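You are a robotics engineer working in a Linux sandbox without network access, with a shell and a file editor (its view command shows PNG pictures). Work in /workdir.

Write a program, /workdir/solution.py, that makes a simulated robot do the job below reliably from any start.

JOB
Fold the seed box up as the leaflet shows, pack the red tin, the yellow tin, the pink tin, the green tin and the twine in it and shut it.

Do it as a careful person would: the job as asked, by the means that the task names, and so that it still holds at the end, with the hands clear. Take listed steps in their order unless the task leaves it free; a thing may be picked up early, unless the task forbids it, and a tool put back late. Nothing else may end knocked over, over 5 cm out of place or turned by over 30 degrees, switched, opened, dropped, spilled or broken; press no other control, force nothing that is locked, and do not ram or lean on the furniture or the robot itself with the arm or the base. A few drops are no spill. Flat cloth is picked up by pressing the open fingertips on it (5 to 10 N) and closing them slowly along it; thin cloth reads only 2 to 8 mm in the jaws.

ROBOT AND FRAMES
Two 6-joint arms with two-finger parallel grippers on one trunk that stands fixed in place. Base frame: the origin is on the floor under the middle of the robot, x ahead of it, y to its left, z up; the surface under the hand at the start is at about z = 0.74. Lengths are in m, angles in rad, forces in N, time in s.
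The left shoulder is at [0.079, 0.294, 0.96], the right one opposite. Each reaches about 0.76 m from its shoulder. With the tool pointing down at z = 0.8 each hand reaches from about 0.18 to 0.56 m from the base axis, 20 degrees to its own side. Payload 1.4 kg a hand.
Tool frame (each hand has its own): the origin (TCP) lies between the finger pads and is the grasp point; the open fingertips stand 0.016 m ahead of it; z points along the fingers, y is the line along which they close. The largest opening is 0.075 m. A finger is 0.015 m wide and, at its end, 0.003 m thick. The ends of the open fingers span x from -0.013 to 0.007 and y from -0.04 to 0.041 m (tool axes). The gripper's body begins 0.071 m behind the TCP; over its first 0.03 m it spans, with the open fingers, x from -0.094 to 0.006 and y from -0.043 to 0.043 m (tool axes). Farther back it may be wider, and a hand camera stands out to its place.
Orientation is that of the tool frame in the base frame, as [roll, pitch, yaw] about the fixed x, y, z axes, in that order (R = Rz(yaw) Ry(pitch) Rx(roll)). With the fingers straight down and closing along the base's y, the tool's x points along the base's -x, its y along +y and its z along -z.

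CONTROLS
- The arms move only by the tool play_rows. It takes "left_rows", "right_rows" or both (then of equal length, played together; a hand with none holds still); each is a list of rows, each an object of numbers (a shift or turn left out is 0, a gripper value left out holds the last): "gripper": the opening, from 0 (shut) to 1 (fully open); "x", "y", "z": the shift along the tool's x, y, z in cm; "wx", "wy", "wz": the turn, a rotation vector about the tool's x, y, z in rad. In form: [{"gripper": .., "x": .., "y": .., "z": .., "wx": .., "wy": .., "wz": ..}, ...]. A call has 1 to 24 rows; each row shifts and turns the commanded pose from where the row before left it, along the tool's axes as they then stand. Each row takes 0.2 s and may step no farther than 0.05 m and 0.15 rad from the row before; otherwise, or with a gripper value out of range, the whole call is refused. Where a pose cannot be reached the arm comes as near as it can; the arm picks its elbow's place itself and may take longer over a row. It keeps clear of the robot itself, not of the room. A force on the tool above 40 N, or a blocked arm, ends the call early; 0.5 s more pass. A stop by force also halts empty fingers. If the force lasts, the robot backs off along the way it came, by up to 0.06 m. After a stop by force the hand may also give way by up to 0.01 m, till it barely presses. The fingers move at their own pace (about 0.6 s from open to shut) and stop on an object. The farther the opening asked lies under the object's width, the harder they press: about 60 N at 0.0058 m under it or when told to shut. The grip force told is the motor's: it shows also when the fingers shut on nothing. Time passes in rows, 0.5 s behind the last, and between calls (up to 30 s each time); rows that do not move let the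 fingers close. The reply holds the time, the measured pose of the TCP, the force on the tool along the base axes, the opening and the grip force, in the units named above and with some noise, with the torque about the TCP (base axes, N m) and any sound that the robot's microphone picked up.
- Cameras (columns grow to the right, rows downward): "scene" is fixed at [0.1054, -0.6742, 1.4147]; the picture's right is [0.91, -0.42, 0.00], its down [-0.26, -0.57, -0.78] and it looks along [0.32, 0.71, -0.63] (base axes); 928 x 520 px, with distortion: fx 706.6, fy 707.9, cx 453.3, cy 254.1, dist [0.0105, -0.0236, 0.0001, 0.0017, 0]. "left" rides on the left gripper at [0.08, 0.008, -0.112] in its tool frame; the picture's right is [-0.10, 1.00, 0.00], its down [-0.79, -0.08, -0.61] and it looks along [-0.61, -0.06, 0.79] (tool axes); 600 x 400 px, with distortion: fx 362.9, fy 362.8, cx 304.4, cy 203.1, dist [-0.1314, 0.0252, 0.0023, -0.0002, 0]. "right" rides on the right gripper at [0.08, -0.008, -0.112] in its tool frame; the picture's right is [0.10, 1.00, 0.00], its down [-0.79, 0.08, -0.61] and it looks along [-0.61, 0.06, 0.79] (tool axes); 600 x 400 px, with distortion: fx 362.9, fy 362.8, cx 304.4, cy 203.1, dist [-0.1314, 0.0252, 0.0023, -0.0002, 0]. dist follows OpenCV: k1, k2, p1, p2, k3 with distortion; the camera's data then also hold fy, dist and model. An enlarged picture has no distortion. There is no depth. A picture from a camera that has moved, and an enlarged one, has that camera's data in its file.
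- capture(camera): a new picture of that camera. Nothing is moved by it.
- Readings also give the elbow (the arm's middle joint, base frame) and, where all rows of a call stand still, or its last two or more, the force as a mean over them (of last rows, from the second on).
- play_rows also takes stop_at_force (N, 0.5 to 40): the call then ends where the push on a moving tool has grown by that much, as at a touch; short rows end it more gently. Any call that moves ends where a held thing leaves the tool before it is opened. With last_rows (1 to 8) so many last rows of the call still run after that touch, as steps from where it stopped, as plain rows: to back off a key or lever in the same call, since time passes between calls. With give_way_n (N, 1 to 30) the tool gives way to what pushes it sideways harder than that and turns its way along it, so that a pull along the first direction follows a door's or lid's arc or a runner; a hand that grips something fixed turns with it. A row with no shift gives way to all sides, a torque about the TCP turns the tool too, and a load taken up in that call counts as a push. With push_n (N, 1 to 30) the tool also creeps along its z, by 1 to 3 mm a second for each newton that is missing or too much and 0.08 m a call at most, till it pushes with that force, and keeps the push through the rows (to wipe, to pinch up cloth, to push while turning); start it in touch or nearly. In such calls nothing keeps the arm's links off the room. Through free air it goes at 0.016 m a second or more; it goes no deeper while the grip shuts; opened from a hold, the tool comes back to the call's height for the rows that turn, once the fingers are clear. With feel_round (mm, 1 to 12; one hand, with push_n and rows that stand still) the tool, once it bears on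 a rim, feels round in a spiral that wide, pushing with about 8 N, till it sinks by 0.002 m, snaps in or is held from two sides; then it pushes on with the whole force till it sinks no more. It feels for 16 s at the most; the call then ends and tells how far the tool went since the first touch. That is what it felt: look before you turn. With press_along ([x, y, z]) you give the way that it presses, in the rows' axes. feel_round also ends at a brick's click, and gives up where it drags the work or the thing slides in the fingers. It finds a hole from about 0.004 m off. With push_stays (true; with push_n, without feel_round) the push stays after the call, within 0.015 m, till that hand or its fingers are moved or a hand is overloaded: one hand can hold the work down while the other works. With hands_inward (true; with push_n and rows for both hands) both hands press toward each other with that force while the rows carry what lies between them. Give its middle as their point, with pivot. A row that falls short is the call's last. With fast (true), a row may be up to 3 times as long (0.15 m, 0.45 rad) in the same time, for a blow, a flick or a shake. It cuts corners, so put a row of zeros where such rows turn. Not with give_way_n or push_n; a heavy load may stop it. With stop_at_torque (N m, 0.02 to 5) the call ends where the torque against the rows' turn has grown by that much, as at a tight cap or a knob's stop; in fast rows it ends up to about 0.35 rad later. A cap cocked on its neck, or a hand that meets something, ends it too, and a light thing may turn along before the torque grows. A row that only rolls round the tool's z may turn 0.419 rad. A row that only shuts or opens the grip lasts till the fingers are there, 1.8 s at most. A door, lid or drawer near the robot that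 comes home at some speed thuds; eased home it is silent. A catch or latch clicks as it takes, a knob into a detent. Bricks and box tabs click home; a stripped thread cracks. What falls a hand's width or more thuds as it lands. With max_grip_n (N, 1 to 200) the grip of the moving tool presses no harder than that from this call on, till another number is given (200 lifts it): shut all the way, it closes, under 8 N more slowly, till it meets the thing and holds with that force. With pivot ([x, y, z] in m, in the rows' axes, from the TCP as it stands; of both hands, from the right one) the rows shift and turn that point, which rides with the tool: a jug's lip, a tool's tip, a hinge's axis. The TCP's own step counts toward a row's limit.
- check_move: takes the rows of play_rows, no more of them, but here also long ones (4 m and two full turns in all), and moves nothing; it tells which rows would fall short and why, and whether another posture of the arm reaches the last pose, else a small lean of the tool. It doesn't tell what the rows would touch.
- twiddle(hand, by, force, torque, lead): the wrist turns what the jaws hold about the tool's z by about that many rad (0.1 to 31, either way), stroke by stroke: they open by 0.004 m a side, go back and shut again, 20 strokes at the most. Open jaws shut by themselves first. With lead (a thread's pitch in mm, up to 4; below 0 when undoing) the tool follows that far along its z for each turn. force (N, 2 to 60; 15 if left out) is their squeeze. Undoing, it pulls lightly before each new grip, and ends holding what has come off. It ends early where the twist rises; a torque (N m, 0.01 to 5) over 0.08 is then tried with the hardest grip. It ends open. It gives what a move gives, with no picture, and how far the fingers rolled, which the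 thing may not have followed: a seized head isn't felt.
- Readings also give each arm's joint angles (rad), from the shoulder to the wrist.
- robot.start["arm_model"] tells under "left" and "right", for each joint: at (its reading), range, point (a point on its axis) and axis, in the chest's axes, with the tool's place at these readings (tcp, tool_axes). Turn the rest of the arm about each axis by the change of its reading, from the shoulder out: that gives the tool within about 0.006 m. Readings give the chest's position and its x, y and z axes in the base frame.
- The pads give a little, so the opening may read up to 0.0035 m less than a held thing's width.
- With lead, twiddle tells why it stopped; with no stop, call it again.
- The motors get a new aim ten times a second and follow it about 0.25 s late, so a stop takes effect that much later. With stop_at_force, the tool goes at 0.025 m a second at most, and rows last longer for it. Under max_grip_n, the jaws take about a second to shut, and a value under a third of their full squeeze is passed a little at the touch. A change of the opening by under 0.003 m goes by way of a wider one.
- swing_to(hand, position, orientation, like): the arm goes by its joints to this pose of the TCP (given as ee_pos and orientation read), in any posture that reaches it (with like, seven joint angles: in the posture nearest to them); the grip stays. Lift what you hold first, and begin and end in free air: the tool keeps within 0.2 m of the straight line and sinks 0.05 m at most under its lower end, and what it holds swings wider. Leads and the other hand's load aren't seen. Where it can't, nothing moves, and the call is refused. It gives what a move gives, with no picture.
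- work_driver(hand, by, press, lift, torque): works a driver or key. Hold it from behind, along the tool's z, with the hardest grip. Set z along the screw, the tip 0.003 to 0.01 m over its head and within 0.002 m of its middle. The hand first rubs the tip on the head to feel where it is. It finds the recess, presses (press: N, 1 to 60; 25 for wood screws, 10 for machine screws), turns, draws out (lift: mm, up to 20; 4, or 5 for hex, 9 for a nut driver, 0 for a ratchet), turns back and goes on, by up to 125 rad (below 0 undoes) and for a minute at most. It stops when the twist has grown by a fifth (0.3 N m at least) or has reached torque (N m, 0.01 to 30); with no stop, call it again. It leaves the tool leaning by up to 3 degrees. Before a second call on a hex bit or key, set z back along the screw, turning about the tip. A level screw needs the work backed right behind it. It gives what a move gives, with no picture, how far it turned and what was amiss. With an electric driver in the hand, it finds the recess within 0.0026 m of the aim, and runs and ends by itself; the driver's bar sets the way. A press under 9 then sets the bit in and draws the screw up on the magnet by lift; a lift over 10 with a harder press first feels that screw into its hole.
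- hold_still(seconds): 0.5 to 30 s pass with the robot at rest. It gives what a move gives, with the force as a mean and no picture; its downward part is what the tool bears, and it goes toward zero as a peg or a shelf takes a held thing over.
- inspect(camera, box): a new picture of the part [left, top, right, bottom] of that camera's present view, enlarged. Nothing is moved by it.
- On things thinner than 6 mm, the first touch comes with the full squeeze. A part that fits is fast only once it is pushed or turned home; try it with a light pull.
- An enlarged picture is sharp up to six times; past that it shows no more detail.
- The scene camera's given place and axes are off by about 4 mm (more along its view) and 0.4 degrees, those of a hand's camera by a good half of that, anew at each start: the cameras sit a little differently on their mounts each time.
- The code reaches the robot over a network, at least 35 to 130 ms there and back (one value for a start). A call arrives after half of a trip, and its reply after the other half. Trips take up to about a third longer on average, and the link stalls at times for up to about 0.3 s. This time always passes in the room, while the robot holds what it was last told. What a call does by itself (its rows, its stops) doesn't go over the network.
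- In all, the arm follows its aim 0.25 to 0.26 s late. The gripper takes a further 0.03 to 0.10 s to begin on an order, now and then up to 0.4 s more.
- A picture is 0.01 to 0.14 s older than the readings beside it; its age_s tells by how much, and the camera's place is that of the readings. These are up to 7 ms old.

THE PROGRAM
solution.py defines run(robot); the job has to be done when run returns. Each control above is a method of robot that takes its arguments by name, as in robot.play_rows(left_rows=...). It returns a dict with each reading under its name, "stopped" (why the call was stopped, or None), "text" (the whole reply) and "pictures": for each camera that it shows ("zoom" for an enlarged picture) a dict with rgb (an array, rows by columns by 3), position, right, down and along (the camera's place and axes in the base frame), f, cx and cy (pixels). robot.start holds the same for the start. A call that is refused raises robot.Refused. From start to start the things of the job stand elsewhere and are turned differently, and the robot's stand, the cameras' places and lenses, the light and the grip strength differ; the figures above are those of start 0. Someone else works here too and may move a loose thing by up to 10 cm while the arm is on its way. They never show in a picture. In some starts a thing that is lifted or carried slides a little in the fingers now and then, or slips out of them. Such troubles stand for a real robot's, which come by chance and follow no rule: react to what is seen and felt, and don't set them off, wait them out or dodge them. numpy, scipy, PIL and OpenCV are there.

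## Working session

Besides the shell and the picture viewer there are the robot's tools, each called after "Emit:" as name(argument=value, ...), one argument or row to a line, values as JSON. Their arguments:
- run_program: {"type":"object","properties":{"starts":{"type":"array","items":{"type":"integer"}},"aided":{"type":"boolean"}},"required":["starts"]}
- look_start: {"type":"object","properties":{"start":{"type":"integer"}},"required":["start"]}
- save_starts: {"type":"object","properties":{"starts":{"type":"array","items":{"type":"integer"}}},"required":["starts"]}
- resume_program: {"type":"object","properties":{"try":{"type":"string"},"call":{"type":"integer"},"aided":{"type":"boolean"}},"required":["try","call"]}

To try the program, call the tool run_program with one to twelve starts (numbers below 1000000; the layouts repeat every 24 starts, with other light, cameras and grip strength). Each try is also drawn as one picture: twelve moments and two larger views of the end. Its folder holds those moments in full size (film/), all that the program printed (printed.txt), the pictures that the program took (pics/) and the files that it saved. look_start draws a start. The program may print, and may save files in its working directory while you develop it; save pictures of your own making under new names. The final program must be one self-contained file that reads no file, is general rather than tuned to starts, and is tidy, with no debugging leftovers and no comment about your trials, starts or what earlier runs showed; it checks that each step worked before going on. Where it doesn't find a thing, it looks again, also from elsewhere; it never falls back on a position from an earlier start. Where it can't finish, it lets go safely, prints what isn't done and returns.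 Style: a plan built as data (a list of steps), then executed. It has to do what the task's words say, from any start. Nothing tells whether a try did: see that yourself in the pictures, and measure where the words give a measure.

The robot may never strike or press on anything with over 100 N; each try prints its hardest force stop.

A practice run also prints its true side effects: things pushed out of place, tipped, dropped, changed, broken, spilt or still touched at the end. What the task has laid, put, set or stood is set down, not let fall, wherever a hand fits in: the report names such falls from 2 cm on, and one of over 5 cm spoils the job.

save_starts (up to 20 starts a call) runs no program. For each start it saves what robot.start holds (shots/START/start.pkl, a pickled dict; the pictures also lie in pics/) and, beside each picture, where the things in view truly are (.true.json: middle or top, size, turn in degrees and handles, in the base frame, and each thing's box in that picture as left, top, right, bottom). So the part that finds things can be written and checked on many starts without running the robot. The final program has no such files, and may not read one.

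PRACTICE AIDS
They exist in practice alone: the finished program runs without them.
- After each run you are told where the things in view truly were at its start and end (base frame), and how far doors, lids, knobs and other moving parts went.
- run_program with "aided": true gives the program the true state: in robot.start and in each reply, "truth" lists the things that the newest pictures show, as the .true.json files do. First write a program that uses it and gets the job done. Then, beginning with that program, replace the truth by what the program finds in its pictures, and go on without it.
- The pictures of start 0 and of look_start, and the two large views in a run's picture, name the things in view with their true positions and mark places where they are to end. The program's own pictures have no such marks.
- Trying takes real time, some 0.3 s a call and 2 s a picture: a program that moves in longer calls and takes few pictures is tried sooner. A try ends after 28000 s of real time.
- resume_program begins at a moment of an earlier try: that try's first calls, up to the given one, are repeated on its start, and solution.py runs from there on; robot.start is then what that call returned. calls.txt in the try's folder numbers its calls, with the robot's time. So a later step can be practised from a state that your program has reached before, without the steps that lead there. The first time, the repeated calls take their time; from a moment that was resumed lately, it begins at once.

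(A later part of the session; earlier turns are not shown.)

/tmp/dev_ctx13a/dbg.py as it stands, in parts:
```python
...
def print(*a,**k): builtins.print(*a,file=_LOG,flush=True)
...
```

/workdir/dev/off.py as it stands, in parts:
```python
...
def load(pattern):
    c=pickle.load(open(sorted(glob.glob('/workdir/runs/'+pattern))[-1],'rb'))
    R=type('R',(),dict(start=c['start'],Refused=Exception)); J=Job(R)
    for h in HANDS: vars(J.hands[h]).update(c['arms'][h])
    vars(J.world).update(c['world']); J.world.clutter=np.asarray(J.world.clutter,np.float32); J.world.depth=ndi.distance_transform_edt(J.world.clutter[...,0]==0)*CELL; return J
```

```bash
cd /workdir; cat dev/job.py | sed -n 1,330p
```

```text
def cos_sin(degrees):
    return np.cos(np.radians(degrees)), np.sin(np.radians(degrees))


def direction(degrees):
    return np.array(cos_sin(degrees))


def key_in(F, R, place, point=(0, 0, 16), push=(0, 0, 0), grip=None, **how):
    """The key that puts a point of the tool (mm) at a place (mm) of the frame F; R and push are in that frame too."""
    point = np.array(point) / 1000
    T = F @ pose(R, np.array(place) / 1000 - R @ point)
    return Key(T, None if grip is None else grip / 1000, F[:3, :3] @ push, point, **how)


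def on_wall(F, s, flip, pitch, u, v, height=0, sagged=None, **how):
    """The key for fingers that straddle a raised side or ear (frame F) at these flat coordinates, or are a height above that.

    Where the panel has sagged to another frame, the fingers are shifted to meet it."""
    R = np.c_[[0, -s * flip, 0], [0, 0, flip], [-s, 0, 0]] @ ry(np.radians(pitch))
    aside = 0 if sagged is None else 1000 * apply(inverse(F) @ sagged, [s * 0.14, v / 1000, 0])[2]
    return key_in(F, R, (s * (u + height), v, aside), **how)


# What swings up with a crease: each panel, its length (mm) and its share in the bending.
STRIPS = {'front': (('front', 51.2, 1.0), ('top', 6.4, 0.45), ('inner', 49.8, 0.42)), 
          'back': (('back', 51.2, 1.0), ('lid', 143.2, 0.75), ('flap', 43.5, 0.2)),
          **{f'{end} {part}': ((f'{end} {part}', length, 1.0),) for end in ('far', 'near') for part, length in (('side', 51.5), ('wing', 42))}}
LID_HINGE = np.array([-153.2, 51.2])
# The finger's way behind the lid: angles of back wall and lid, distance from the hinge, opening and lean.
LID_WAY = ((54, 28, 95, 30, 42), (51, 26, 60, 50, 48), (49, 24, 34, 52, 50), (62, 24, 28, 56, 50), (76, 24, 27, 56, 50), (88, 24, 29, 56, 50),
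           (90, 30, 40, 62, 50), (90, 38, 51, 68, 47), (90, 47, 57, 75, 44), (90, 55, 58, 75, 42), (90, 60, 58, 75, 41), (90, 60, 58, 75, 41))


class Crease:
    """Keys for a hand that closes across a flat crease: x runs outward over the panel, z up (mm, degrees, N)."""

    def __init__(self, world, name, along, hand, flip, pitch):
        _, point, axis, _ = PANELS[name]
        self.local = pose(np.c_[np.cross(UP, axis), -axis, UP], point + np.abs(axis) * along / 1000)
        self.name, self.along, self.hand, self.flip, self.pitch = name, along, hand, flip, pitch
        self.overlap, self.skew = 12, 0.0
        self.prise = 34 if name == 'front' else 22
        self.panels, lengths, shares = zip(*STRIPS[name])
        self.lengths, self.shares, self.length = np.array(lengths), np.array(shares), sum(lengths)
        self.follow(world)

    def follow(self, world):
        self.frame = world.box @ self.local
        self.rest = np.array([world.fold[panel] for panel in self.panels])

    def finger(self, side, x, z, opening, lean, push, **how):
        R = ry(-np.radians(lean + self.skew)) @ attitude(-90 * self.flip, self.pitch)
        point = (0.5 + np.clip(self.pitch, -5.5, 5.5), side * self.flip * opening / 2, 16)
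        return key_in(self.frame, R, (x, 0, z), point, (push[0], 0, push[1]), **how)

    def outer(self, x, z, opening=75, lean=0, push=(0, 0), **how):
        return self.finger(1, x, z, opening, lean, push, **how)

    def middle(self, x, z, opening=75, lean=0, push=(0, 0), **how):
        return self.finger(0, x, z, opening, lean, push, **how)

    def inner(self, x, z, opening=75, lean=0, push=(0, 0), **how):
        return self.finger(-1, x, z, opening, lean, push, **how)

    def bent(self, angle):
        change = (angle - self.rest[0]) * self.shares
        return self.rest + np.r_[change[0], np.minimum(change[1:], 10)]

    def touch(self, angles, overlap=0.0):
        """Where a fingertip is that reaches this far past the edge; and the last panel's direction."""
        directions = np.array([cos_sin(a) for a in np.cumsum(angles)])
        c, s = directions[-1]
        return self.lengths @ directions + [1.5 * s, -1.5 * c] - overlap * (directions[-1] if c < 0 else np.array([0, 1])), c, s

    def height(self):
        return self.touch(self.rest)[0][1]

    def arc(self, angle, force, bite=4.5, **how):
        """The outer pad presses square on the panel with this force; where it has little hold, it leans with the panel."""
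        angles = self.bent(angle)
        (place, c, s), slope = self.touch(angles, self.overlap), angles.sum()
        lean = np.interp(slope, (self.rest.sum(), 35, 70), (-4, 10 if self.overlap < 6 else 0, 0)) if self.rest.sum() < 30 else 0
        along = np.interp(slope, (20, 60), (bite, 0)) * (force > 0) + 0.2 * force
        opening = np.interp(slope, (40, 70), (75, 35)) if len(angles) > 1 else 75
        return self.outer(*place, opening, lean, force * np.array([-s, c]) - along * np.array([c, s]), grip=opening, **how)

    def approach(self):
        (x, z), _, _ = self.touch(self.rest)
        return [self.outer(x + 12, z + 45), self.outer(x + 9, max(z - 14, -1.5), lean=-6), self.inner(self.length - 62, 1.5, lean=self.prise)]

    def held(self, angle, slope, force=0, pull=0, **how):
        """The jaws hold the last panel at this slope, with the others at their angle, pushed outward and pulled taut."""
        depth = 18 if self.name == 'front' else 24
        place = self.lengths[:-1].sum() * direction(angle) + (self.lengths[-1] - depth) * direction(slope)
        return self.middle(*place, 3, slope - 90, force * direction(angle - 90) + pull * direction(angle), **how)

    def palm(self, force, sway=0, **how):
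        """The hand, pitched along the rolled wall between its fingers, bears on that wall's top with its heel."""
        R = attitude(-90 * self.flip, -27)
        key = key_in(self.frame, R, (-3.2, 0, 17), push=(sway, 0, -force), **how)
        key.point = np.array([-0.094, 0, -0.071])
        return key

    def roll(self, slope, force, **how):
        """The inner fingertip bears down on the inner wall; past level, the outer pad backs the front wall."""
        top = np.interp(slope, (150, 200, 230, 270), (6, 12, 30, 90))
        place = self.touch((90, top, slope - 90 - top), 11)[0] + [np.interp(slope, (170, 200, 215, 245), (0, 9, 8, 0)), 0]
        lean = np.interp(slope, (200, 260), (-20, 0))
        opening = min(65, (1.5 - place[0]) / cos_sin(lean)[0] + np.interp(slope, (165, 235, 250), (25, 12, 0)))
        return self.inner(*place, opening, lean, (np.interp(slope, (150, 180, 230, 270), (-2, 0, 0, -4)), -force), grip=opening, **how)

    def behind_lid(self, back, lid, reach, opening=0, lean=35, push=(0, 0), off=2, **how):
        """At the back wall's crease: the inner fingertip is behind the lid, so far from its hinge."""
        place = 51.2 * direction(back) + reach * direction(back + lid) + (1.5 + off) * direction(back + lid - 90)
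        return self.inner(*place, opening, -lean, push, grip=opening, **how)

    def over_lid(self):
        return [self.behind_lid(*self.rest[:2], reach, 0, 30, off=off) for reach, off in ((200, 0), (175, 22), (130, 18))]

    def on_rim(self, height, force=0, **how):
        """At the front wall's crease: the shut fingers bear on that wall's top from outside."""
        return self.middle(-2.5 + 0.5 * height, 54 + height, 0, -42, (-0.3 * force, -force), grip=0, **how)

    def astride(self, slope, flap, gap=0, height=0, **how):
        """The inner fingertip is on the lid at this slope, and the outer one on the flap at this angle to it, or a gap away."""
        edge = LID_HINGE + [0, height] + 143.2 * direction(slope)
        on_lid = edge - 30 * direction(slope) + 1.5 * direction(slope + 90)
        x, z = edge + 31 * direction(slope - flap) + (1.5 + gap) * direction(slope - flap + 90) - on_lid
        return self.inner(*on_lid, np.hypot(x, z), np.degrees(np.arctan2(z, x)), grip=np.hypot(x, z), **how)

    def flush(self, slope, force=0, opening=36, lean=3, **how):
        """The inner fingertip presses on the lid till the outer one meets the front wall's top."""
        return self.inner(*LID_HINGE + [0, 1.5] + 113 * direction(slope), opening, lean, (0, -force), grip=opening, **how)

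    def fingertip(self, arm):
        return 1000 * apply(inverse(self.frame) @ arm.T, arm.point)[::2]

    def needed(self, arm):
        return (self.frame[:3, :3].T @ arm.needed())[::2]

    def felt(self, arm):
        """The panel's angle by the place of the outer fingertip, and the force with which that presses square on it."""
        tip = self.fingertip(arm)
        angle = min(np.arange(0.0, 180), key=lambda a: np.linalg.norm((self.touch(self.bent(a), self.overlap)[0] - tip) * [1, 0.5]))
        _, c, s = self.touch(self.bent(angle))
        return angle, self.needed(arm) @ [-s, c]


class Hold:
    """Shut fingers that pin a flat panel to the table."""

    def __init__(self, hand, spot, R):
        self.hand, self.spot, self.R, self.against = hand, spot, R, np.zeros(3)
        self.corner = min(((x, y, 16) for x in (-5, 6) for y in (-2, 2)), key=lambda c: R[2] @ c)

    def key(self, box, height, force=0, **how):
        back = -self.R[:, 2] * height * 0.5 * [1, 1, 0]
        return key_in(box, self.R, np.array([*self.spot, 1.5 + height]) + back, self.corner, force * (0.25 * self.against - UP), grip=0, **how)


# The outline of the blank with its far side up, and where fingertips go beyond it at the walls and at the lid.
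BLANK = [(u, v, CELL) for name, (*_, outline) in PANELS.items() if 'far' not in name or 'wing' in name
         for a, b in zip(outline, np.roll(outline, -1, 0)) for u, v in np.linspace(a, b, 6)]
RIMS = {'walls': np.array(BLANK + [(0, 0.21, CELL), (0.115, 0.135, CELL), (0.115, -0.135, CELL)]),
        'wing': np.array([p for p in BLANK if p[1] < 0.08] + [(0, 0.13, CELL), (0.16, -0.215, CELL)]),
        'flap': np.array([p for p in BLANK if p[1] < 0.08 and abs(p[0]) < 0.1] + [(0, 0.13, CELL)] + [(u, -0.338, CELL) for u in (-0.04, 0, 0.04)])}
LEANS = [rz(np.radians(bearing)) @ ry(np.radians(lean)) @ attitude(spin) for lean in (35, 20, 48) for bearing in range(0, 360, 30) for spin in range(0, 360, 90)]


CARRY = 60
CORNERS = [np.array([u, v, CARD / 2]) for u in (-0.055, 0.055) for v in (-0.032, 0.02)]
TIN_RIM = np.array([[0.018 * c, 0.018 * s, 0.004] for c, s in map(cos_sin, range(0, 360, 45))])
MIDDLE = np.array([0, -0.006, CARD / 2])
PITCHES = (20, 28, 36, 12, 44, 52)


def grasp(foot, bearing, pitch, height=0, **how):
    """The key for fingers round a thing that stands at this foot, or so many mm above it."""
    return key_in(np.eye(4), attitude(bearing, pitch), 1000 * foot + [0, 0, 14 + height], (0, 0, 8), **how)


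class Cramped(Trouble):
    """There is no stance for a piece of work."""


class Job:
    def __init__(self, robot):
        self.robot, self.hands, self.world = robot, Hands(robot), World()
        self.router = Router(self.hands, self.world)
        self.eyes = Eyes(robot, self.hands, self.world, self.router)
        self.hold, self.work, self.touched, self.setbacks = None, 'walls', (), 0

    def look(self, hand, expected=None, back=True):
        self.eyes.look(hand, expected, back)

    def move(self, hand, *keys, **options):
        self.hands.move({hand: list(keys)}, **options)
        if DEV: rep(self, hand)

    def whim(self):
        """A cost by chance, so that a step that has gone wrong is tried in another way."""
        return 0.003 * self.setbacks * self.eyes.chance.random()

    def sweep(self, hand, keys):
        """How much room (m) a hand has along its keys, from its joints' ends and from the room; and what it sweeps."""
        arm, shapes, room = self.hands[hand], [], 1.0
        for key in keys:
            q, reach = arm.joints(key.T)
            if reach < 0.03:
                return -1.0, None
            shapes.append(balls(arm, q, OPEN if key.grip is None else key.grip))
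            room = min(room, reach / 10, self.world.gap_to_room(shapes[-1]) + 0.005, gap_to_robot(balls(arm, q, OPEN, as_read=True)))
        return room, tuple(np.concatenate(part) for part in zip(*shapes))

    def holds(self, hand, spots, states, leans):
        """The ways in which a hand can pin the box, with the room that each leaves, its cost and its shape."""
        arm, box, found = self.hands[hand], self.world.box, []
        frames = [self.world.frames(**state) for state in states]
        for (*spot, cost), (rank, R) in product(spots, enumerate(leans)):
            hold = Hold(hand, spot, R)
            q, reach = arm.joints(hold.key(box, 0).T)
            if reach > 0.05 and arm.joints(hold.key(box, 70).T)[1] > 0.03:
                shape = balls(arm, q, 0.0)
                room = min(reach / 10, self.world.gap_to_room(shape) + 0.005)
                if room > 0.008:
                    high = shape[0][:, 2] - shape[1] > TABLE + 0.022
                    room = min([room] + [self.world.gap_to_box((shape[0][high], shape[1][high]), f) + 0.005 for f in frames])
                    found.append((room, cost + self.whim() + 0.002 * rank / len(leans) + 0.025 * (1 - arm.share(q, -20 * UP, TIP, 0.0)), hold, shape))
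        return [f for f in found if f[0] > 0.008]

    def arrange(self, options, spots, states, leans=LEANS):
        """Of the options (cost, hand, keys, stance) the stance with most room, and the other hand's hold to go with it."""
        ranked = []
        for cost, hand, keys, stance in options:
            (room, swept), cost = self.sweep(hand, keys), cost + self.whim()
            if room > 0.003:
                ranked.append((min(room, 0.02) - cost, room, cost, hand, swept, stance))
        best, holds = (-1.0, None, None), {}
        for score, room, cost, hand, swept, stance in sorted(ranked, key=lambda r: -r[0]):
            if score <= best[0]:
                break
            if not spots:
                return stance, None
            if hand not in holds:
                holds[hand] = self.holds(other_hand(hand), spots, states, leans)
            for hold_room, hold_cost, hold, shape in sorted(holds[hand], key=lambda h: h[1]):
                least = min(room, hold_room, 0.02)
                if least - cost - hold_cost > best[0]:
                    arm, first = self.hands[hold.hand], tuple(part[:len(shape[1])] for part in swept)
                    least = min(least, gap_between_arms(shape, swept))
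                    if least > 0.002:
                        least = min(least, gap_between_arms(balls(arm, arm.joints(hold.key(self.world.box, 70).T)[0], 0.0), first))
                    if least > 0.002 and least - cost - hold_cost > best[0]:
                        best = (least - cost - hold_cost, stance, hold)
        if best[1] is None:
            raise Cramped('the hands cannot get at the box where it lies')
        if DEV: print('arrange', round(best[0], 4), best[1] if isinstance(best[1], tuple) else [vars(best[1])[k] for k in ('hand', 'along', 'flip', 'pitch')], best[2].spot)
        return best[1:]

    def open_to(self, hand, opening):
        arm = self.hands[hand]
        if abs(arm.width - opening / 1000) > 0.004:
            self.hands.move({hand: [Key(arm.goal, opening / 1000, rest=3)]}, max_grip_n=200)

    def descend(self, hand, key, *before):
        """Comes down to a key, slowly at the end and with the joints' friction worked off just above it."""
        def above(height, speed):
            return Key(pose(key.T[:3, :3], key.T[:3, 3] + height * UP), key.grip, point=key.point, speed=speed)
        self.hands.move({hand: [*before, above(0.02, 0.12), above(0.006, 0.04)]})
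        self.hands.settle([hand])
        self.move(hand, above(0, 0.015))

    def pin(self, hold, force):
        box, hand = self.world.box, hold.hand
        self.hands.move({hand: [hold.key(box, 20, speed=0.1), hold.key(box, 6, speed=0.04)]}, max_grip_n=200)
        self.hands.settle([hand], within=0.002, tries=2)
        self.move(hand, hold.key(box, 0, speed=0.015), hold.key(box, 0, 3, rest=1), hold.key(box, 0, force / 2), hold.key(box, 0, force, rest=1))
        self.hold = hold, box

    def unpin(self):
        if self.hold:
            hold, box = self.hold
            self.hands.move({hold.hand: [hold.key(box, 0, 8), hold.key(box, 0, rest=1), hold.key(box, 70, speed=0.08)]})
            self.hold = None

    def lift_edge(self, crease, strength):
        """Pinches the panel's edge, with the inner finger on the card before the crease, and rolls the hand inward."""
        hand, arm, length, press = crease.hand, self.hands[crease.hand], crease.length, strength * np.array([-6, -16])
        self.engage(crease)
        for _ in range(3):
            self.move(hand, crease.middle(length - 37.5, 0, 75, -2, press, rest=2))
            miss = np.degrees(np.arcsin(crease.flip * arm.T[2, 1])) + 2 - crease.skew
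            crease.skew = np.clip(crease.skew + miss, -6, 6)
            if DEV: print('level', round(miss, 1))
            if abs(miss) < 1:
                break
        self.move(hand, crease.middle(length - 36, 0, 72, -2, press, grip=0, rest=2), max_grip_n=7 * strength)
        for leans, squeeze, share in [((-2, 0), 10, 1), ((2, 4), 13, 1), ((12, 22), 13, 0.85)] + [((28, crease.prise), 14, 1)] * (crease.prise > 22):
            opening = arm.width * 1000 + 1
            keys = [crease.inner(length - opening, 1.5, opening, lean, share * press, speed=0.1) for lean in leans]
            self.move(hand, *keys, max_grip_n=squeeze * strength, loose=True)
        self.wait((7 if crease.prise > 22 else 2) * strength ** 5)
        if DEV: rep(self, hand)
        x, opening = length - opening, arm.width * 1000
        self.move(hand, crease.inner(x, 1.5, opening, 8, press * [0, 0.4], grip=opening, speed=0.1), loose=True)
        self.move(hand, crease.inner(x, 1.5, 75, 4, (0, -2), grip=75, rest=2), crease.outer(length + 12, 45, speed=0.1), max_grip_n=200)
        panel = crease.panels[-1]
        self.look(hand, {panel: 8})
        self.world.fold[panel] = max(self.world.fold[panel], 5)
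        crease.follow(self.world)

    def engage(self, crease, depth=10):
        """Brings the outer pad against the panel's edge, with the fingertip on the table where that edge is low."""
        (x, z), _, _ = crease.touch(crease.rest)
        height, press = (-1.5, -4.5) if z < depth + 2 else (z - depth, 0)
        crease.overlap = z - height
        self.descend(crease.hand, crease.outer(x + 9, height, lean=-6, grip=75), crease.outer(x + 12, z + 30))
        self.move(crease.hand, crease.outer(x + 9, height, lean=-6, push=(0, 2.2 * press), rest=int(press < 0)),
                  crease.outer(x, height, lean=-6, push=(-2, press), speed=0.03), crease.outer(x, height, lean=-6, push=(press - 2, press), rest=int(press < 0)))

    def bend(self, crease, peak, strength):
        """Pushes a panel over toward the peak angle, step by step, with as much force as it turns out to need."""
        hand, angle, force, pace = crease.hand, crease.rest[0], 1.5 * strength, 19 if len(crease.rest) == 1 else 14
        bite = min(np.clip(-0.85 * self.hands[other_hand(hand)].needed()[2] - 6.5, 4.5, 8.5), 3 + 6 * strength)
        self.engage(crease)
        if angle < 20:
            self.move(hand, *[crease.arc(angle + a, f * strength, bite, speed=0.045) for a, f in ((0.5, 0.5), (4, 1.5), (12, 3.5), (24, 5))])
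            angle, force = angle + 22, 5 * strength
        for _ in range(18):
```

```bash
cd /workdir; python3 - <<'E'
import pickle, numpy as np, time
from scipy import ndimage as ndi
CELL=0.005
M=pickle.load(open('dev/maps.pkl','rb'))
for k in list(M)[:5]:
    heights=M[k][0]
    t=time.time()
    levels = CELL * np.arange(80)
    filled = levels[levels < heights.max()]
    beside = np.dstack([ndi.distance_transform_edt(heights <= level, CELL).astype(np.float32) for level in filled])
    c = np.dstack([np.hypot(beside, (filled - level).astype(np.float32)).min(2) for level in levels])
    t=time.time()-t
    ref=ndi.distance_transform_edt(~(heights[...,None]>CELL*np.arange(80)))*CELL
    print(np.abs(c-ref).max(), t)
E
cat dev/job.py | sed -n 330,760p
```

```text
4.7291150884198885e-08 1.3769011497497559
4.499227923560056e-08 1.124600887298584
4.896979854951411e-08 1.0721569061279297
4.7291150884198885e-08 1.16471266746521
3.393195235901203e-08 1.0252437591552734
        for _ in range(18):
            if angle > peak - 3:
                break
            self.move(hand, crease.arc(min(angle + pace, peak + 6), force, 0.8 * bite, speed=0.06))
            before, (angle, needed) = angle, crease.felt(self.hands[hand])
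            stalled = angle < before + 3
            if stalled and force > 10 * strength:
                break
            force = np.clip(max(needed, stalled * (force + strength)), 0, 10.5 * strength)
        self.wait(8 if angle > 100 else 2)
        back = max(angle - 65, 0.35 * angle)
        x, z = crease.touch(crease.bent(back))[0]
        self.move(hand, *[crease.arc(a, 0, speed=0.08) for a in np.linspace(angle, back, 5)[1:]], crease.outer(x + 10, z + 35, grip=75, speed=0.1))

    def check_grip(self, crease):
        if not 0.0008 < self.hands[crease.hand].width < 0.008:
            self.open_to(crease.hand, 60)
            self.world.fold.update(dict.fromkeys(crease.panels, 3.0))
            raise Trouble(f'the {crease.panels[-1]} is not in the jaws')

    def creases(self, name, alongs, pitches=(0, 15, -15, 30, -30), flips=(1, -1)):
        """The ways to work at a crease, with a cost that favours the first place and the first pitch."""
        return [(abs(along - alongs[0]) * 4e-5 + abs(pitch - pitches[0]) * 3e-4, Crease(self.world, name, along, hand, flip, pitch))
                for along, hand, flip, pitch in product(alongs, HANDS, flips, pitches)]

    def get_at(self, creases, keys, spots, states, force=20):
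        """Chooses among the ways to work at a crease, brings that hand to its first key, and pins the box with the other."""
        crease, hold = self.arrange([(cost, c.hand, keys(c), c) for cost, c in creases], spots, states)
        self.touched, hold.against = [name for name in crease.panels if name != 'top'], crease.local[:3, 0]
        self.open_to(hold.hand, 0)
        self.open_to(crease.hand, 75)
        self.router.go(**{hold.hand: hold.key(self.world.box, 70).T, crease.hand: keys(crease)[0].T})
        self.look(crease.hand)
        self.pin(hold, force)
        return crease

    def raise_panel(self, name, alongs, spots, peak, enough):
        crease = self.get_at(self.creases(name, alongs), lambda c: c.approach() + [c.arc(a, 0) for a in (45, 90, peak + 5)],
                             spots, [{name: 90}])
        for attempt in range(6):
            crease.follow(self.world)
            if crease.rest[0] > enough:
                break
            if attempt > 2 and not 7 <= crease.rest[0] < 50:
                raise Trouble(f'the {name} does not come up')
            if crease.rest[0] < 7:
                self.lift_edge(crease, 1 + 0.05 * attempt)
            self.bend(crease, peak, 1.0)
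            self.look(crease.hand, {name: enough})
        else:
            raise Trouble(f'the {name} does not stay up')
        self.unpin()

    def wait(self, seconds):
        self.hands.take(self.robot.hold_still(seconds=seconds))

    def withdraw(self):
        """Lets go of the card and lifts both hands clear of it, the one that pins it last."""
        order = ('left', 'right') if self.hold and self.hold[0].hand == 'right' else ('right', 'left')
        self.hold = None
        for hand, arm in zip(order, map(self.hands.arm.get, order)):
            _, v, height = apply(inverse(self.world.box), arm.tip)
            behind_lid = hand == 'right' and 'lid' in self.touched and v < -0.02 and 0.02 < height < 0.22
            if height < 0.1 or behind_lid or 0.0015 < arm.width < 0.065 and height < 0.16:
                grip = min(arm.width + 0.02, OPEN) if arm.width > 0.0015 else None
                with suppress(Trouble):
                    self.hands.move({hand: [Key(arm.T, grip, push=arm.push / 2), Key(arm.T, rest=2)]}, max_grip_n=200)
                inward, away = np.array([SHOULDER[hand] - arm.tip, unit(arm.tip - self.hands[other_hand(hand)].tip)]) * [1, 1, 0]
                for shift in [-0.1 * self.world.box[:3, 1]] * int(behind_lid) + [0 * UP, 0.05 * inward, 0.1 * inward, 0.03 * away, [0.03, 0, 0]]:
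                    with suppress(Trouble):
                        self.hands.move({hand: [Key(pose(arm.T[:3, :3], arm.T[:3, 3] + max(0.1 - height, 0.04) * UP + shift), speed=0.08)]})
                        break

    def recover(self):
        """Takes the hands off, finds out how the box now lies, and slides it back if it has strayed."""
        self.withdraw()
        if self.world.goods:
            self.router.go(right=None, left=None)
            with suppress(Moved):
                self.look('left', {name: self.world.fold[name] for name in self.touched}, back=False)
            if self.world.fold['far side'] > 45 and not self.world.shut():
                with suppress(Moved):
                    self.place(self.work, 0.004 if self.setbacks < 2 else 0.001)

    def leave(self):
        """Takes both hands off the work and parks them."""
        with suppress(Trouble, self.robot.Refused):
            self.withdraw()
            self.router.go(left=None, right=None)

    def survey(self):
        self.eyes.survey()

    def place(self, work, gain=0.002):
        """Slides the box to where there is room for the work on its walls, wing or flap, near the middle of both arms' reach.

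        After repeated setbacks that middle is drawn by chance, so that the arms come at the box in other postures."""
        def merit(box):
            now, later = (np.clip(self.world.room_on_table(apply(box, RIMS[w])), least, 0.009) for w, least in ((work, -1), ('flap', -0.005)))
            return now + 0.2 * later - np.abs(np.r_[box[:2, 3], yaw_of(box)] - ideal) @ [0.3, 0.02, 0.03] - max(0.365 - box[0, 3], 0)
        self.work, ideal = work, [0.375, 0.085, 0] + (self.setbacks > 1) * self.eyes.chance.uniform([-0.01, -0.03, -0.1], [0.01, 0.1, 0.2])
        places = product(np.arange(0.345, 0.4, 0.005), np.arange(0, 0.33, 0.01), np.radians(np.arange(-15, 16, 3)))
        goal = max((box_frame(*place) for place in places), key=merit)
        if DEV: print('place', (1000 * goal[:2, 3]).round(), np.degrees(yaw_of(goal)).round(), 'room', round(1000 * self.world.room_on_table(apply(goal, RIMS[work]))), 'gain', round(1000 * (merit(goal) - merit(self.world.box)), 1))
        if merit(goal) > merit(self.world.box) + gain:
            with suppress(Cramped):
                self.drag(goal)

    def drag(self, goal):
        """Slides the box to another place by its raised far side."""
        start, self.touched = self.world.box, ['far side']

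        def key(box, stance, height=0, meet=True, **how):
            _, flip, pitch, lean, along = stance
            F, sagged = (panel_frames(box, {'far side': np.radians(a)})['far side'] for a in (lean, self.world.fold['far side']))
            return on_wall(F, 1, flip, pitch, 126, along, height, sagged if meet else None, **how)
        options, lid = [], {name: F for name, F in self.world.frames().items() if name in ('lid', 'flap', 'far wing')}
        for stance in product(HANDS, (1, -1), (0, 15, -15, 30, -30), (self.world.fold['far side'], 90), (0, 35)):
            keys, arm = [key(box, stance, height, grip=40) for box in (start, goal) for height in (0, 55)], self.hands[stance[0]]
            if min(self.world.gap_to_box(balls(arm, arm.joints(k.T)[0], 0.04), lid) for k in keys[:2]) > 0.008:
                options.append((abs(stance[2]) * 2e-4 + (stance[3] + stance[4]) * 1e-4, stance[0], keys, stance))
        stance, _ = self.arrange(options, [], [])
        hand = stance[0]
        self.open_to(hand, 40)
        self.router.go(**{hand: key(start, stance, 55).T, other_hand(hand): None})
        self.look(hand)
        start = self.world.box
        self.move(hand, key(start, stance, 25, speed=0.1), key(start, stance, speed=0.06))
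        self.hands.settle([hand], within=0.002, tries=2)
        self.move(hand, key(start, stance, meet=False, grip=0, speed=0.04, rest=5), max_grip_n=30)
        aside = moved(start, (0, 0.035, 0))
        if self.world.snagged() and self.world.room_on_table(apply(aside, [p for p in BLANK if p[1] > 0])) > 0.004:
            with suppress(Trouble):
                self.move(hand, key(aside, stance, meet=False, speed=0.07))
        self.move(hand, key(goal, stance, meet=False, speed=0.07))
        self.hands.settle([hand], within=0.002, tries=2)
        self.world.box = goal
        self.move(hand, key(goal, stance, grip=40, rest=2), key(goal, stance, 55, speed=0.1), max_grip_n=200)
        self.look(hand, {'far side': self.world.fold['far side']}, back=False)

    def side(self, name):
        sign = 1 if name == 'far side' else -1
        spots = [(sign * u, v, abs(u - 30) * 2e-5 + abs(v) * 5e-5) for u in (-20, 10, 40, 65) for v in (-100, -50, -30, 30, 50, 100)]
        self.raise_panel(name, (0, 25, -25), spots, 145, 75)

    def ear(self, name):
        """Grips an ear from above and twists it in, well past square."""
        side = PANELS[name][0]
        s, t = (1 if 'far' in name else -1), (1 if 'front' in name else -1)

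        def key(stance, angle, height=0, meet=False, **how):
            _, flip, pitch, lean = stance
            sagged = self.world.frames()[name] if meet else None
            return on_wall(self.world.frames(**{name: angle, side: lean})[name], s, flip, pitch, 130, t * 118, height, sagged, **how)
        options, start = [], np.clip(self.world.fold[name], 20, 85)
        for stance in product(HANDS, (1, -1), (0, 15, -15, 30, -30), (82, 90)):
            keys = [key(stance, a, grip=10) for a in (60, 100, 152)] + [key(stance, a, h, a < 90, grip=60) for a in (start, 90) for h in (0, 50)]
            options.append((abs(stance[2]) * 2e-4 + (stance[3] - 82) * 2e-4, stance[0], keys, stance))
        spots = [(u, v, (350 - np.hypot(u - 96 * s, v - 73 * t)) * 1e-5) for u in (-60, 0, 60) for v in (-250, -180, 160)]
        stance, hold = self.arrange(options, spots, [{}])
        hand, self.touched = stance[0], [side, name]
        self.open_to(hold.hand, 0)
        self.open_to(hand, 60)
        self.router.go(**{hold.hand: hold.key(self.world.box, 70).T, hand: key(stance, start, 50, True).T})
        self.look(hand)
        self.pin(hold, 12)
        self.move(hand, key(stance, start, 30, True, speed=0.1), key(stance, start, 0, True, speed=0.06))
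        self.hands.settle([hand], within=0.003, tries=1)
        self.move(hand, key(stance, start, grip=0, speed=0.04, rest=5), max_grip_n=15)
        self.move(hand, *[key(stance, a, speed=0.3) for a in np.linspace(start, 152, 9)[1:]])
        self.wait(6)
        if DEV: rep(self, hand)
        self.move(hand, *[key(stance, a, speed=0.3) for a in np.linspace(152, 90, 5)[1:]])
        self.move(hand, key(stance, 90, grip=30, rest=2), key(stance, 90, 50, speed=0.1), max_grip_n=200)
        self.look(hand, {side: self.world.fold[side], name: 88}, back=False)
        self.unpin()
        if self.world.fold[name] < 80:
            raise Trouble(f'the {name} does not stay in')

    def front(self):
        """Raises the front wall, and breaks the inner wall's crease with that wall in the jaws."""
        spots = [(u, v, abs(u) * 2e-5 + abs(v + 20) * 4e-5) for u in (-30, 0, 30) for v in (-50, -35, -20)]
        crease = self.get_at(self.creases('front', (0, 15, -15), (15, 22, 9, 30, 0, -15)), lambda c: c.approach() + [c.arc(20, 0), c.arc(45, 0), c.held(0, 90), c.held(98, 118)],
                             spots, [{'front': 90}])
        hand = crease.hand
        for attempt in range(7):
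            crease.follow(self.world)
            if crease.rest[2] > 20 and crease.rest[0] > 35:
                break
            if crease.rest[0] < 9:
                if attempt > 3:
                    raise Trouble('the front wall does not lift')
                if crease.height() < 6:
                    self.lift_edge(crease, 1 + 0.07 * attempt)
                self.bend(crease, 45, 0.45)
                expected = {'front': 18, 'inner': crease.rest[2]}
            else:
                self.engage(crease, 18)
                self.move(hand, *[crease.arc(a, f, speed=0.06) for a, f in zip(np.linspace(crease.rest[0], 46, 4)[1:], (0.7, 1.4, 2))])
                (x, z), _, _ = crease.touch(crease.bent(46), 18)
                slope = crease.bent(46).sum() + 2
                self.move(hand, crease.outer(x, z, 20, slope - 88, (-2, 1), grip=20), crease.held(46, slope, -2, grip=0, rest=4), max_grip_n=50)
                self.check_grip(crease)
                self.move(hand, *[crease.held(*k, speed=0.06) for k in ((40, slope, 3), (30, 68, 4.5), (15, 70, 5), (0, 75, 6), (0, 90, 7))])
                self.move(hand, *[crease.held(*k, speed=0.08) for k in ((15, 80, 2), (38, 85, -1), (60, 97, -3), (80, 108, -4), (98, 118, -5))])
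                self.wait(2)
                self.move(hand, crease.held(80, 108, -2, speed=0.08), crease.held(58, 95, speed=0.08))
                self.move(hand, crease.held(58, 95, grip=65, rest=2), crease.middle(45, 125, 65, -10, speed=0.1), max_grip_n=200)
                expected = {'front': 50, 'inner': 36}
            self.look(hand, expected)
        else:
            raise Trouble('the front wall does not rise')
        self.unpin()

    def roll(self):
        """Rolls the inner wall over the ears, pinches it to the front wall and presses it down till its tabs click."""
        def behind(c, share, **how):
            angles = c.rest + share * ((90, 6, max(56, c.rest[1:].sum())) - c.rest)
            place = c.touch(angles, 12)[0] + [3 - 2 * share, 0]
            return c.inner(*place, 65, -20, 4.5 * share * direction(angles.sum() + 90), grip=65, **how)

        def approach(c):
            x, z = c.touch(c.rest)[0]
            if curled:
                return [c.outer(62, 75, 75, -20, grip=75), c.outer(50, 30, 75, -20, speed=0.1)]
            return [c.inner(x + 20, z + 25, 65, -20, grip=65), c.inner(x + 12, z - 12, 65, -20, speed=0.1)]

        def upright(c):
            if curled:
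                keys = [c.outer(*45 * direction(a - 2), 75, -20, (-f, 0), speed=0.06) for a, f in zip(np.linspace(c.rest[0], 90, 5), (0, 1, 2, 3, 4))]
                return keys + [c.outer(1.5, 45, 50, -20, (-4, 0), grip=50, rest=2)]
            return [behind(c, share, speed=0.06) for share in np.linspace(0, 1, 5)]
        curled = self.world.fold['top'] + self.world.fold['inner'] > 80
        if self.world.fold['front'] > 84 and self.world.fold['inner'] > 75:
            return
        creases = [c for flip in (1, -1) for c in self.creases('front', (-55 * flip, -40 * flip), (0,), (flip,))]
        spots = [(u, v, abs(u) * 2e-5 + abs(v + 20) * 4e-5) for u in (-30, 0, 30) for v in (-50, -35, -20)]
        crease = self.get_at(creases, lambda c: approach(c) + [c.roll(s, 0) for s in (150, 200, 270)] + [c.palm(0), c.middle(-3.5, 75)], spots, [{'front': 90}], 10)
        crease.follow(self.world)
        hand, arm = crease.hand, self.hands[crease.hand]
        self.move(hand, *approach(crease))
        self.hands.settle([hand], within=0.003, tries=1)
        self.move(hand, *upright(crease))
        slope, force = 185 if curled else 152, 7
        for _ in range(16):
            self.move(hand, crease.roll(slope + 18, force, speed=0.05, rest=1), max_grip_n=50, loose=True)
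            x, z = crease.fingertip(arm)
            slope, force = np.degrees(np.arctan2(z - 57, x + 3)) % 360, np.clip(-arm.needed()[2] + 1, 7, 19)
            if slope > 213:
                break
        else:
            raise Trouble('the inner wall does not go over the ears')
        keys = [crease.roll(s, 14, speed=0.1, rest=rest) for s, rest in ((245, 0), (258, 0), (270, 10))]
        for key in keys:
            key.grip = 0
        self.hands.heard = ''
        self.move(hand, *keys, loose=True)
        for _ in range(5):
            if self.seat(crease):
                break
        self.move(hand, crease.palm(26, grip=18, rest=4), max_grip_n=12, loose=True)
        self.move(hand, crease.palm(3, grip=45, rest=2), crease.middle(-3.5, 75, speed=0.1), max_grip_n=200, loose=True)
        if 'click' not in self.hands.heard:
            self.world.fold.update(front=52, top=27, inner=70)
            raise Trouble('the tabs do not click into their slots')
        self.world.fold.update({name: 90 for name in PANELS if 'side' in name or name.endswith('ear')}, top=88)
        self.look(hand, {'front': 89, 'inner': 92}, back=False)
        self.unpin()
        if self.world.fold['front'] < 84 or self.world.fold['inner'] < 75:
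            raise Trouble('the front wall does not hold')

    def seat(self, crease):
        """Pinches the rolled wall flat, presses on its top and eases the pinch; tells whether the tabs have clicked."""
        move = partial(self.move, crease.hand, loose=True)
        move(crease.middle(-3.5, 17, 10, push=(0, -3), grip=0, speed=0.06, rest=6), max_grip_n=55)
        opening = 1000 * self.hands[crease.hand].width + 3
        move(crease.middle(1.5 - opening / 2, 17, opening, push=(0, -4), grip=opening, rest=3))
        move(crease.palm(4, speed=0.05, rest=1), crease.palm(10, rest=1), crease.palm(18, rest=1), crease.palm(26, rest=4))
        for squeeze in (35, 0) * 3:
            if 'click' in self.hands.heard:
                return True
            if squeeze:
                move(crease.palm(27, grip=0, rest=7), max_grip_n=squeeze)
            else:
                move(*[crease.palm(27, sway, grip=14, rest=2) for sway in (4, -4, 4, -4, 0)])
        if 'click' not in self.hands.heard:
            move(crease.palm(3, grip=14, rest=2))
        return 'click' in self.hands.heard

    def wing(self, name):
        sign = 1 if 'far' in name else -1
        spots = [(sign * u, v, abs(u - 30) * 2e-5 + abs(v + 215) * 5e-5) for u in (-20, 10, 40) for v in (-255, -240, -185, -165, -145)]
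        self.raise_panel(name, (-215, -200, -230), spots, 168, 87)

    def flap(self):
        """Lifts the lid by its flap, takes the flap in the jaws and lays the lid down again under it."""
        def top(c):
            return max(min(48 - 0.74 * c.rest[1], 45), c.rest[0] + 5)
        spots = [(u, v, abs(u) * 2e-5 + abs(v + 50) * 8e-5) for u in (-30, 0, 30) for v in (-50, -35, -20, 10)]
        crease = self.get_at(self.creases('back', (0, 25, -25)), lambda c: c.approach() + [c.arc(20, 0), c.arc(top(c), 0), c.held(56, 70), c.held(64, 68), c.held(9, 95), c.held(9, 122)],
                             spots, [{'back': 60}])
        hand = crease.hand
        for attempt in range(6):
            crease.follow(self.world)
            if crease.rest[2] > 50:
                break
            if crease.height() < 22:
                if attempt and crease.height() < 6:
                    self.lift_edge(crease, 1.0)
                self.bend(crease, 32, 0.25)
                expected = {'back': 4, 'lid': 4}
            else:
                self.engage(crease, 18)
                keys, angles = [], crease.bent(top(crease))
                for angle, force, crease.overlap in zip(np.linspace(crease.rest[0], angles[0], 5)[1:], (0.3, 0.5, 0.7, 0.8), (18, 20, 24, 28)):
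                    keys.append(crease.arc(angle, force, 3.5, speed=0.09))
                self.move(hand, *keys)
                (x, z), _, _ = crease.touch(angles, 24)
                angle, slope = angles[0] + 0.74 * angles[1], min(angles.sum(), 70)
                self.move(hand, crease.outer(x, z, 20, slope - 90, (-1, 0.5), grip=20), crease.held(angle, slope, -1, grip=0, rest=4), max_grip_n=50)
                self.check_grip(crease)
                self.move(hand, crease.held(56, 64, -1, 4, speed=0.08), crease.held(63, 68, -1.5, 8, speed=0.08, rest=8))
                self.move(hand, *[crease.held(*k, speed=0.1) for k in ((56, 68, 0, 3), (48, 70, 0.5), (38, 75, 1), (26, 80, 1.5), (16, 88, 1.5), (10, 100, 2), (9, 122, 2))])
                self.wait(3)
                self.move(hand, *[crease.held(*k, speed=0.1) for k in ((14, 110, 1), (22, 92, 0))])
                key = crease.held(22, 92, grip=50, rest=2)
                self.move(hand, key, Key(pose(key.T[:3, :3], key.T[:3, 3] + 0.06 * UP), speed=0.1), max_grip_n=200)
                expected = {'back': 15, 'lid': 8, 'flap': 62}
            self.look(hand, expected)
        else:
            raise Trouble('the flap does not stay up')
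        self.unpin()

    def grasp_room(self, hand, name, foot, bearing, pitch, opening):
        """The room (m) that a hand has when it comes down round a thing that stands at this foot."""
        arm, frames = self.hands[hand], self.world.frames()
        (q, reach), (_, above) = (arm.joints(grasp(foot, bearing, pitch, height).T) for height in (0, CARRY))
        if min(reach, above) < 0.03:
            return -1.0
        centres, radii = shape = balls(arm, q, opening / 1000)
        others = np.array([place for other, place in self.world.feet().items() if other != name])
        beside, over = cdist(centres[:, :2], others[:, :2]) - 0.0215, centres[:, 2:] - others[:, 2] - 0.022
        goods = np.min(np.hypot(np.maximum(beside, 0), np.maximum(over, 0)) - radii[:, None])
        del frames['floor']
        return min(reach / 10, goods + 0.003, self.world.gap_to_room(shape, picking=True), self.world.gap_to_box(shape, frames) + 0.002,
                   gap_to_robot(balls(arm, q, opening / 1000, as_read=True)) + 0.002)

    def plan_carry(self, name, spots, pitches):
        """The hand, its bearing and pitch at the thing and at its new place, and that place; None if there is no way."""
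        foot, best = self.world.feet()[name], (0.0, None)

        def stance(hand, foot, pitch, opening):
            natural = np.degrees(np.arctan2(*(foot - SHOULDER[hand])[1::-1]))
            return max((min(self.grasp_room(hand, name, foot, natural + turn, pitch, opening), 0.008) - 1e-5 * abs(turn) - self.whim() / 3, natural + turn, pitch)
                       for turn in range(-90, 91, 15))
        for hand, pitch in product(HANDS, pitches):
            room, *take = stance(hand, foot, pitch, 60)
            for rank, place in enumerate(spots):
                cost = 2e-4 * rank + 2e-5 * abs(pitch - 20)
                if room - cost > best[0]:
                    there, *put = stance(hand, apply(self.world.box, place), pitch, 44)
                    best = max(best, (min(room, there) - cost, (hand, take, put, place)), key=lambda b: b[0])
        if DEV: print('carry', name, round(1000 * best[0], 1), best[1] and f'{best[1][0]} {np.round(best[1][1])} {np.round(best[1][2])} {1000 * best[1][3][:2]}')
        return best[1] if best[0] > 0.003 else None

    def carry_over(self, hand, start, end):
        """Takes a held thing from over one place to over another, as low as the box allows; both are (foot, bearing, pitch)."""
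        arm, frames, ways = self.hands[hand], self.world.frames(), []
        gate = apply(self.world.box, [0.15, 0.01, 0])
        for rise, feet in product((12, 30, 50, 70), ([start[0], end[0]], [start[0], gate, end[0]])):
            lengths = np.r_[0, np.cumsum(np.linalg.norm(np.diff(feet, axis=0), axis=1))]
            keys, room = [], 0.014
            for length in np.linspace(0, lengths[-1], 3 + int(lengths[-1] / 0.03))[1:]:
                foot = np.array([np.interp(length, lengths, part) for part in np.transpose(feet)])
                height = CARRY + rise * min(1, length / 0.03, (lengths[-1] - length) / 0.03)
                keys.append(grasp(foot, np.interp(length, lengths[[0, -1]], (start[1], end[1])), start[2], height, speed=0.15))
                q, reach = arm.joints(keys[-1].T)
                hand_shape, thing = balls(arm, q, arm.width), (foot + height / 1000 * UP + TIN_RIM, 0.004)
                room = min(room, reach / 2, self.world.gap_to_box(hand_shape, frames), self.world.gap_to_box(thing, frames), self.world.gap_to_room(hand_shape))
            ways.append((room - 5e-5 * rise - 0.005 * lengths[-1], keys))
        if DEV: print('way', [round(1000 * w[0]) for w in ways])
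        self.move(hand, *max(ways, key=lambda way: way[0])[1])

    def pick_up(self, hand, name, foot, *stance):
        self.router.go(**{hand: grasp(foot, *stance, CARRY).T})
        self.move(hand, grasp(foot, *stance, 45, grip=60, speed=0.08), grasp(foot, *stance, 24, speed=0.05))
        self.hands.settle([hand], within=0.0015, tries=2)
        self.move(hand, grasp(foot, *stance, 5, speed=0.04))
        self.hands.settle([hand], within=0.0015, tries=1)
        self.move(hand, grasp(foot, *stance, speed=0.02))
        self.move(hand, grasp(foot, *stance, grip=0, rest=6), max_grip_n=40)
        if abs(self.hands[hand].width + 0.001 - GOODS[name][1]) > 0.004:
            raise Trouble(f'the {name} is not in the fingers')
        self.move(hand, grasp(foot, *stance, 15, speed=0.04), grasp(foot, *stance, CARRY, speed=0.08))

    def lower(self, hand, foot, *stance):
        self.move(hand, grasp(foot, *stance, 28, speed=0.06))
        self.hands.settle([hand], within=0.002, tries=1)
        self.move(hand, grasp(foot, *stance, 6, speed=0.04), grasp(foot, *stance, -1, speed=0.02), grasp(foot, *stance, -1, push=(0, 0, -3), rest=2))

    def release(self, hand, foot, *stance):
        self.move(hand, grasp(foot, *stance, -1, push=(0, 0, -1), grip=50, rest=3), grasp(foot, *stance, 25, speed=0.05),
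                  grasp(foot, *stance, CARRY + 10, speed=0.1), grasp(foot, *stance, CARRY + 10, grip=75, rest=2), max_grip_n=200)

    def put_back(self, hand, name, foot, take, put):
        """Sets a thing that is still held down where it was taken; one that has slipped out is expected below the hand."""
        arm = self.hands[hand]
        middle = apply(arm.T, [0, 0, 0.008])
        here = np.r_[middle[:2], foot[2]]
        if arm.width < 0.03 or self.hands.reading[hand + '_finger_force'] < 10:
            self.world.goods[name] = here
            return
        if middle[2] < foot[2] + CARRY / 1000:
            self.hands.travel(hand, [arm.joints(grasp(here, *put, CARRY).T)[0]])
        self.router.go(**{other_hand(hand): None})
        self.carry_over(hand, (here, *put), (foot, *take))
        self.lower(hand, foot, *take)
        self.release(hand, foot, *take)

    def carry(self, name, hand, take, put, place):
        """Looks closely at a thing, picks it up, looks at the box and sets the thing down in it."""
        before = self.world.feet()[name]
        self.open_to(hand, 75)
        self.router.go(**{other_hand(hand): None})
        foot = self.world.goods[name] = self.eyes.sight(hand, name, before, take[0])
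        self.world.packed.pop(name, None)
        if np.linalg.norm(foot - before) > 0.012:
            raise Moved(f'the {name} has shifted')
        self.pick_up(hand, name, foot, *take)
        try:
            self.carry_over(hand, (foot, *take), (apply(self.world.box, place), *put))
```

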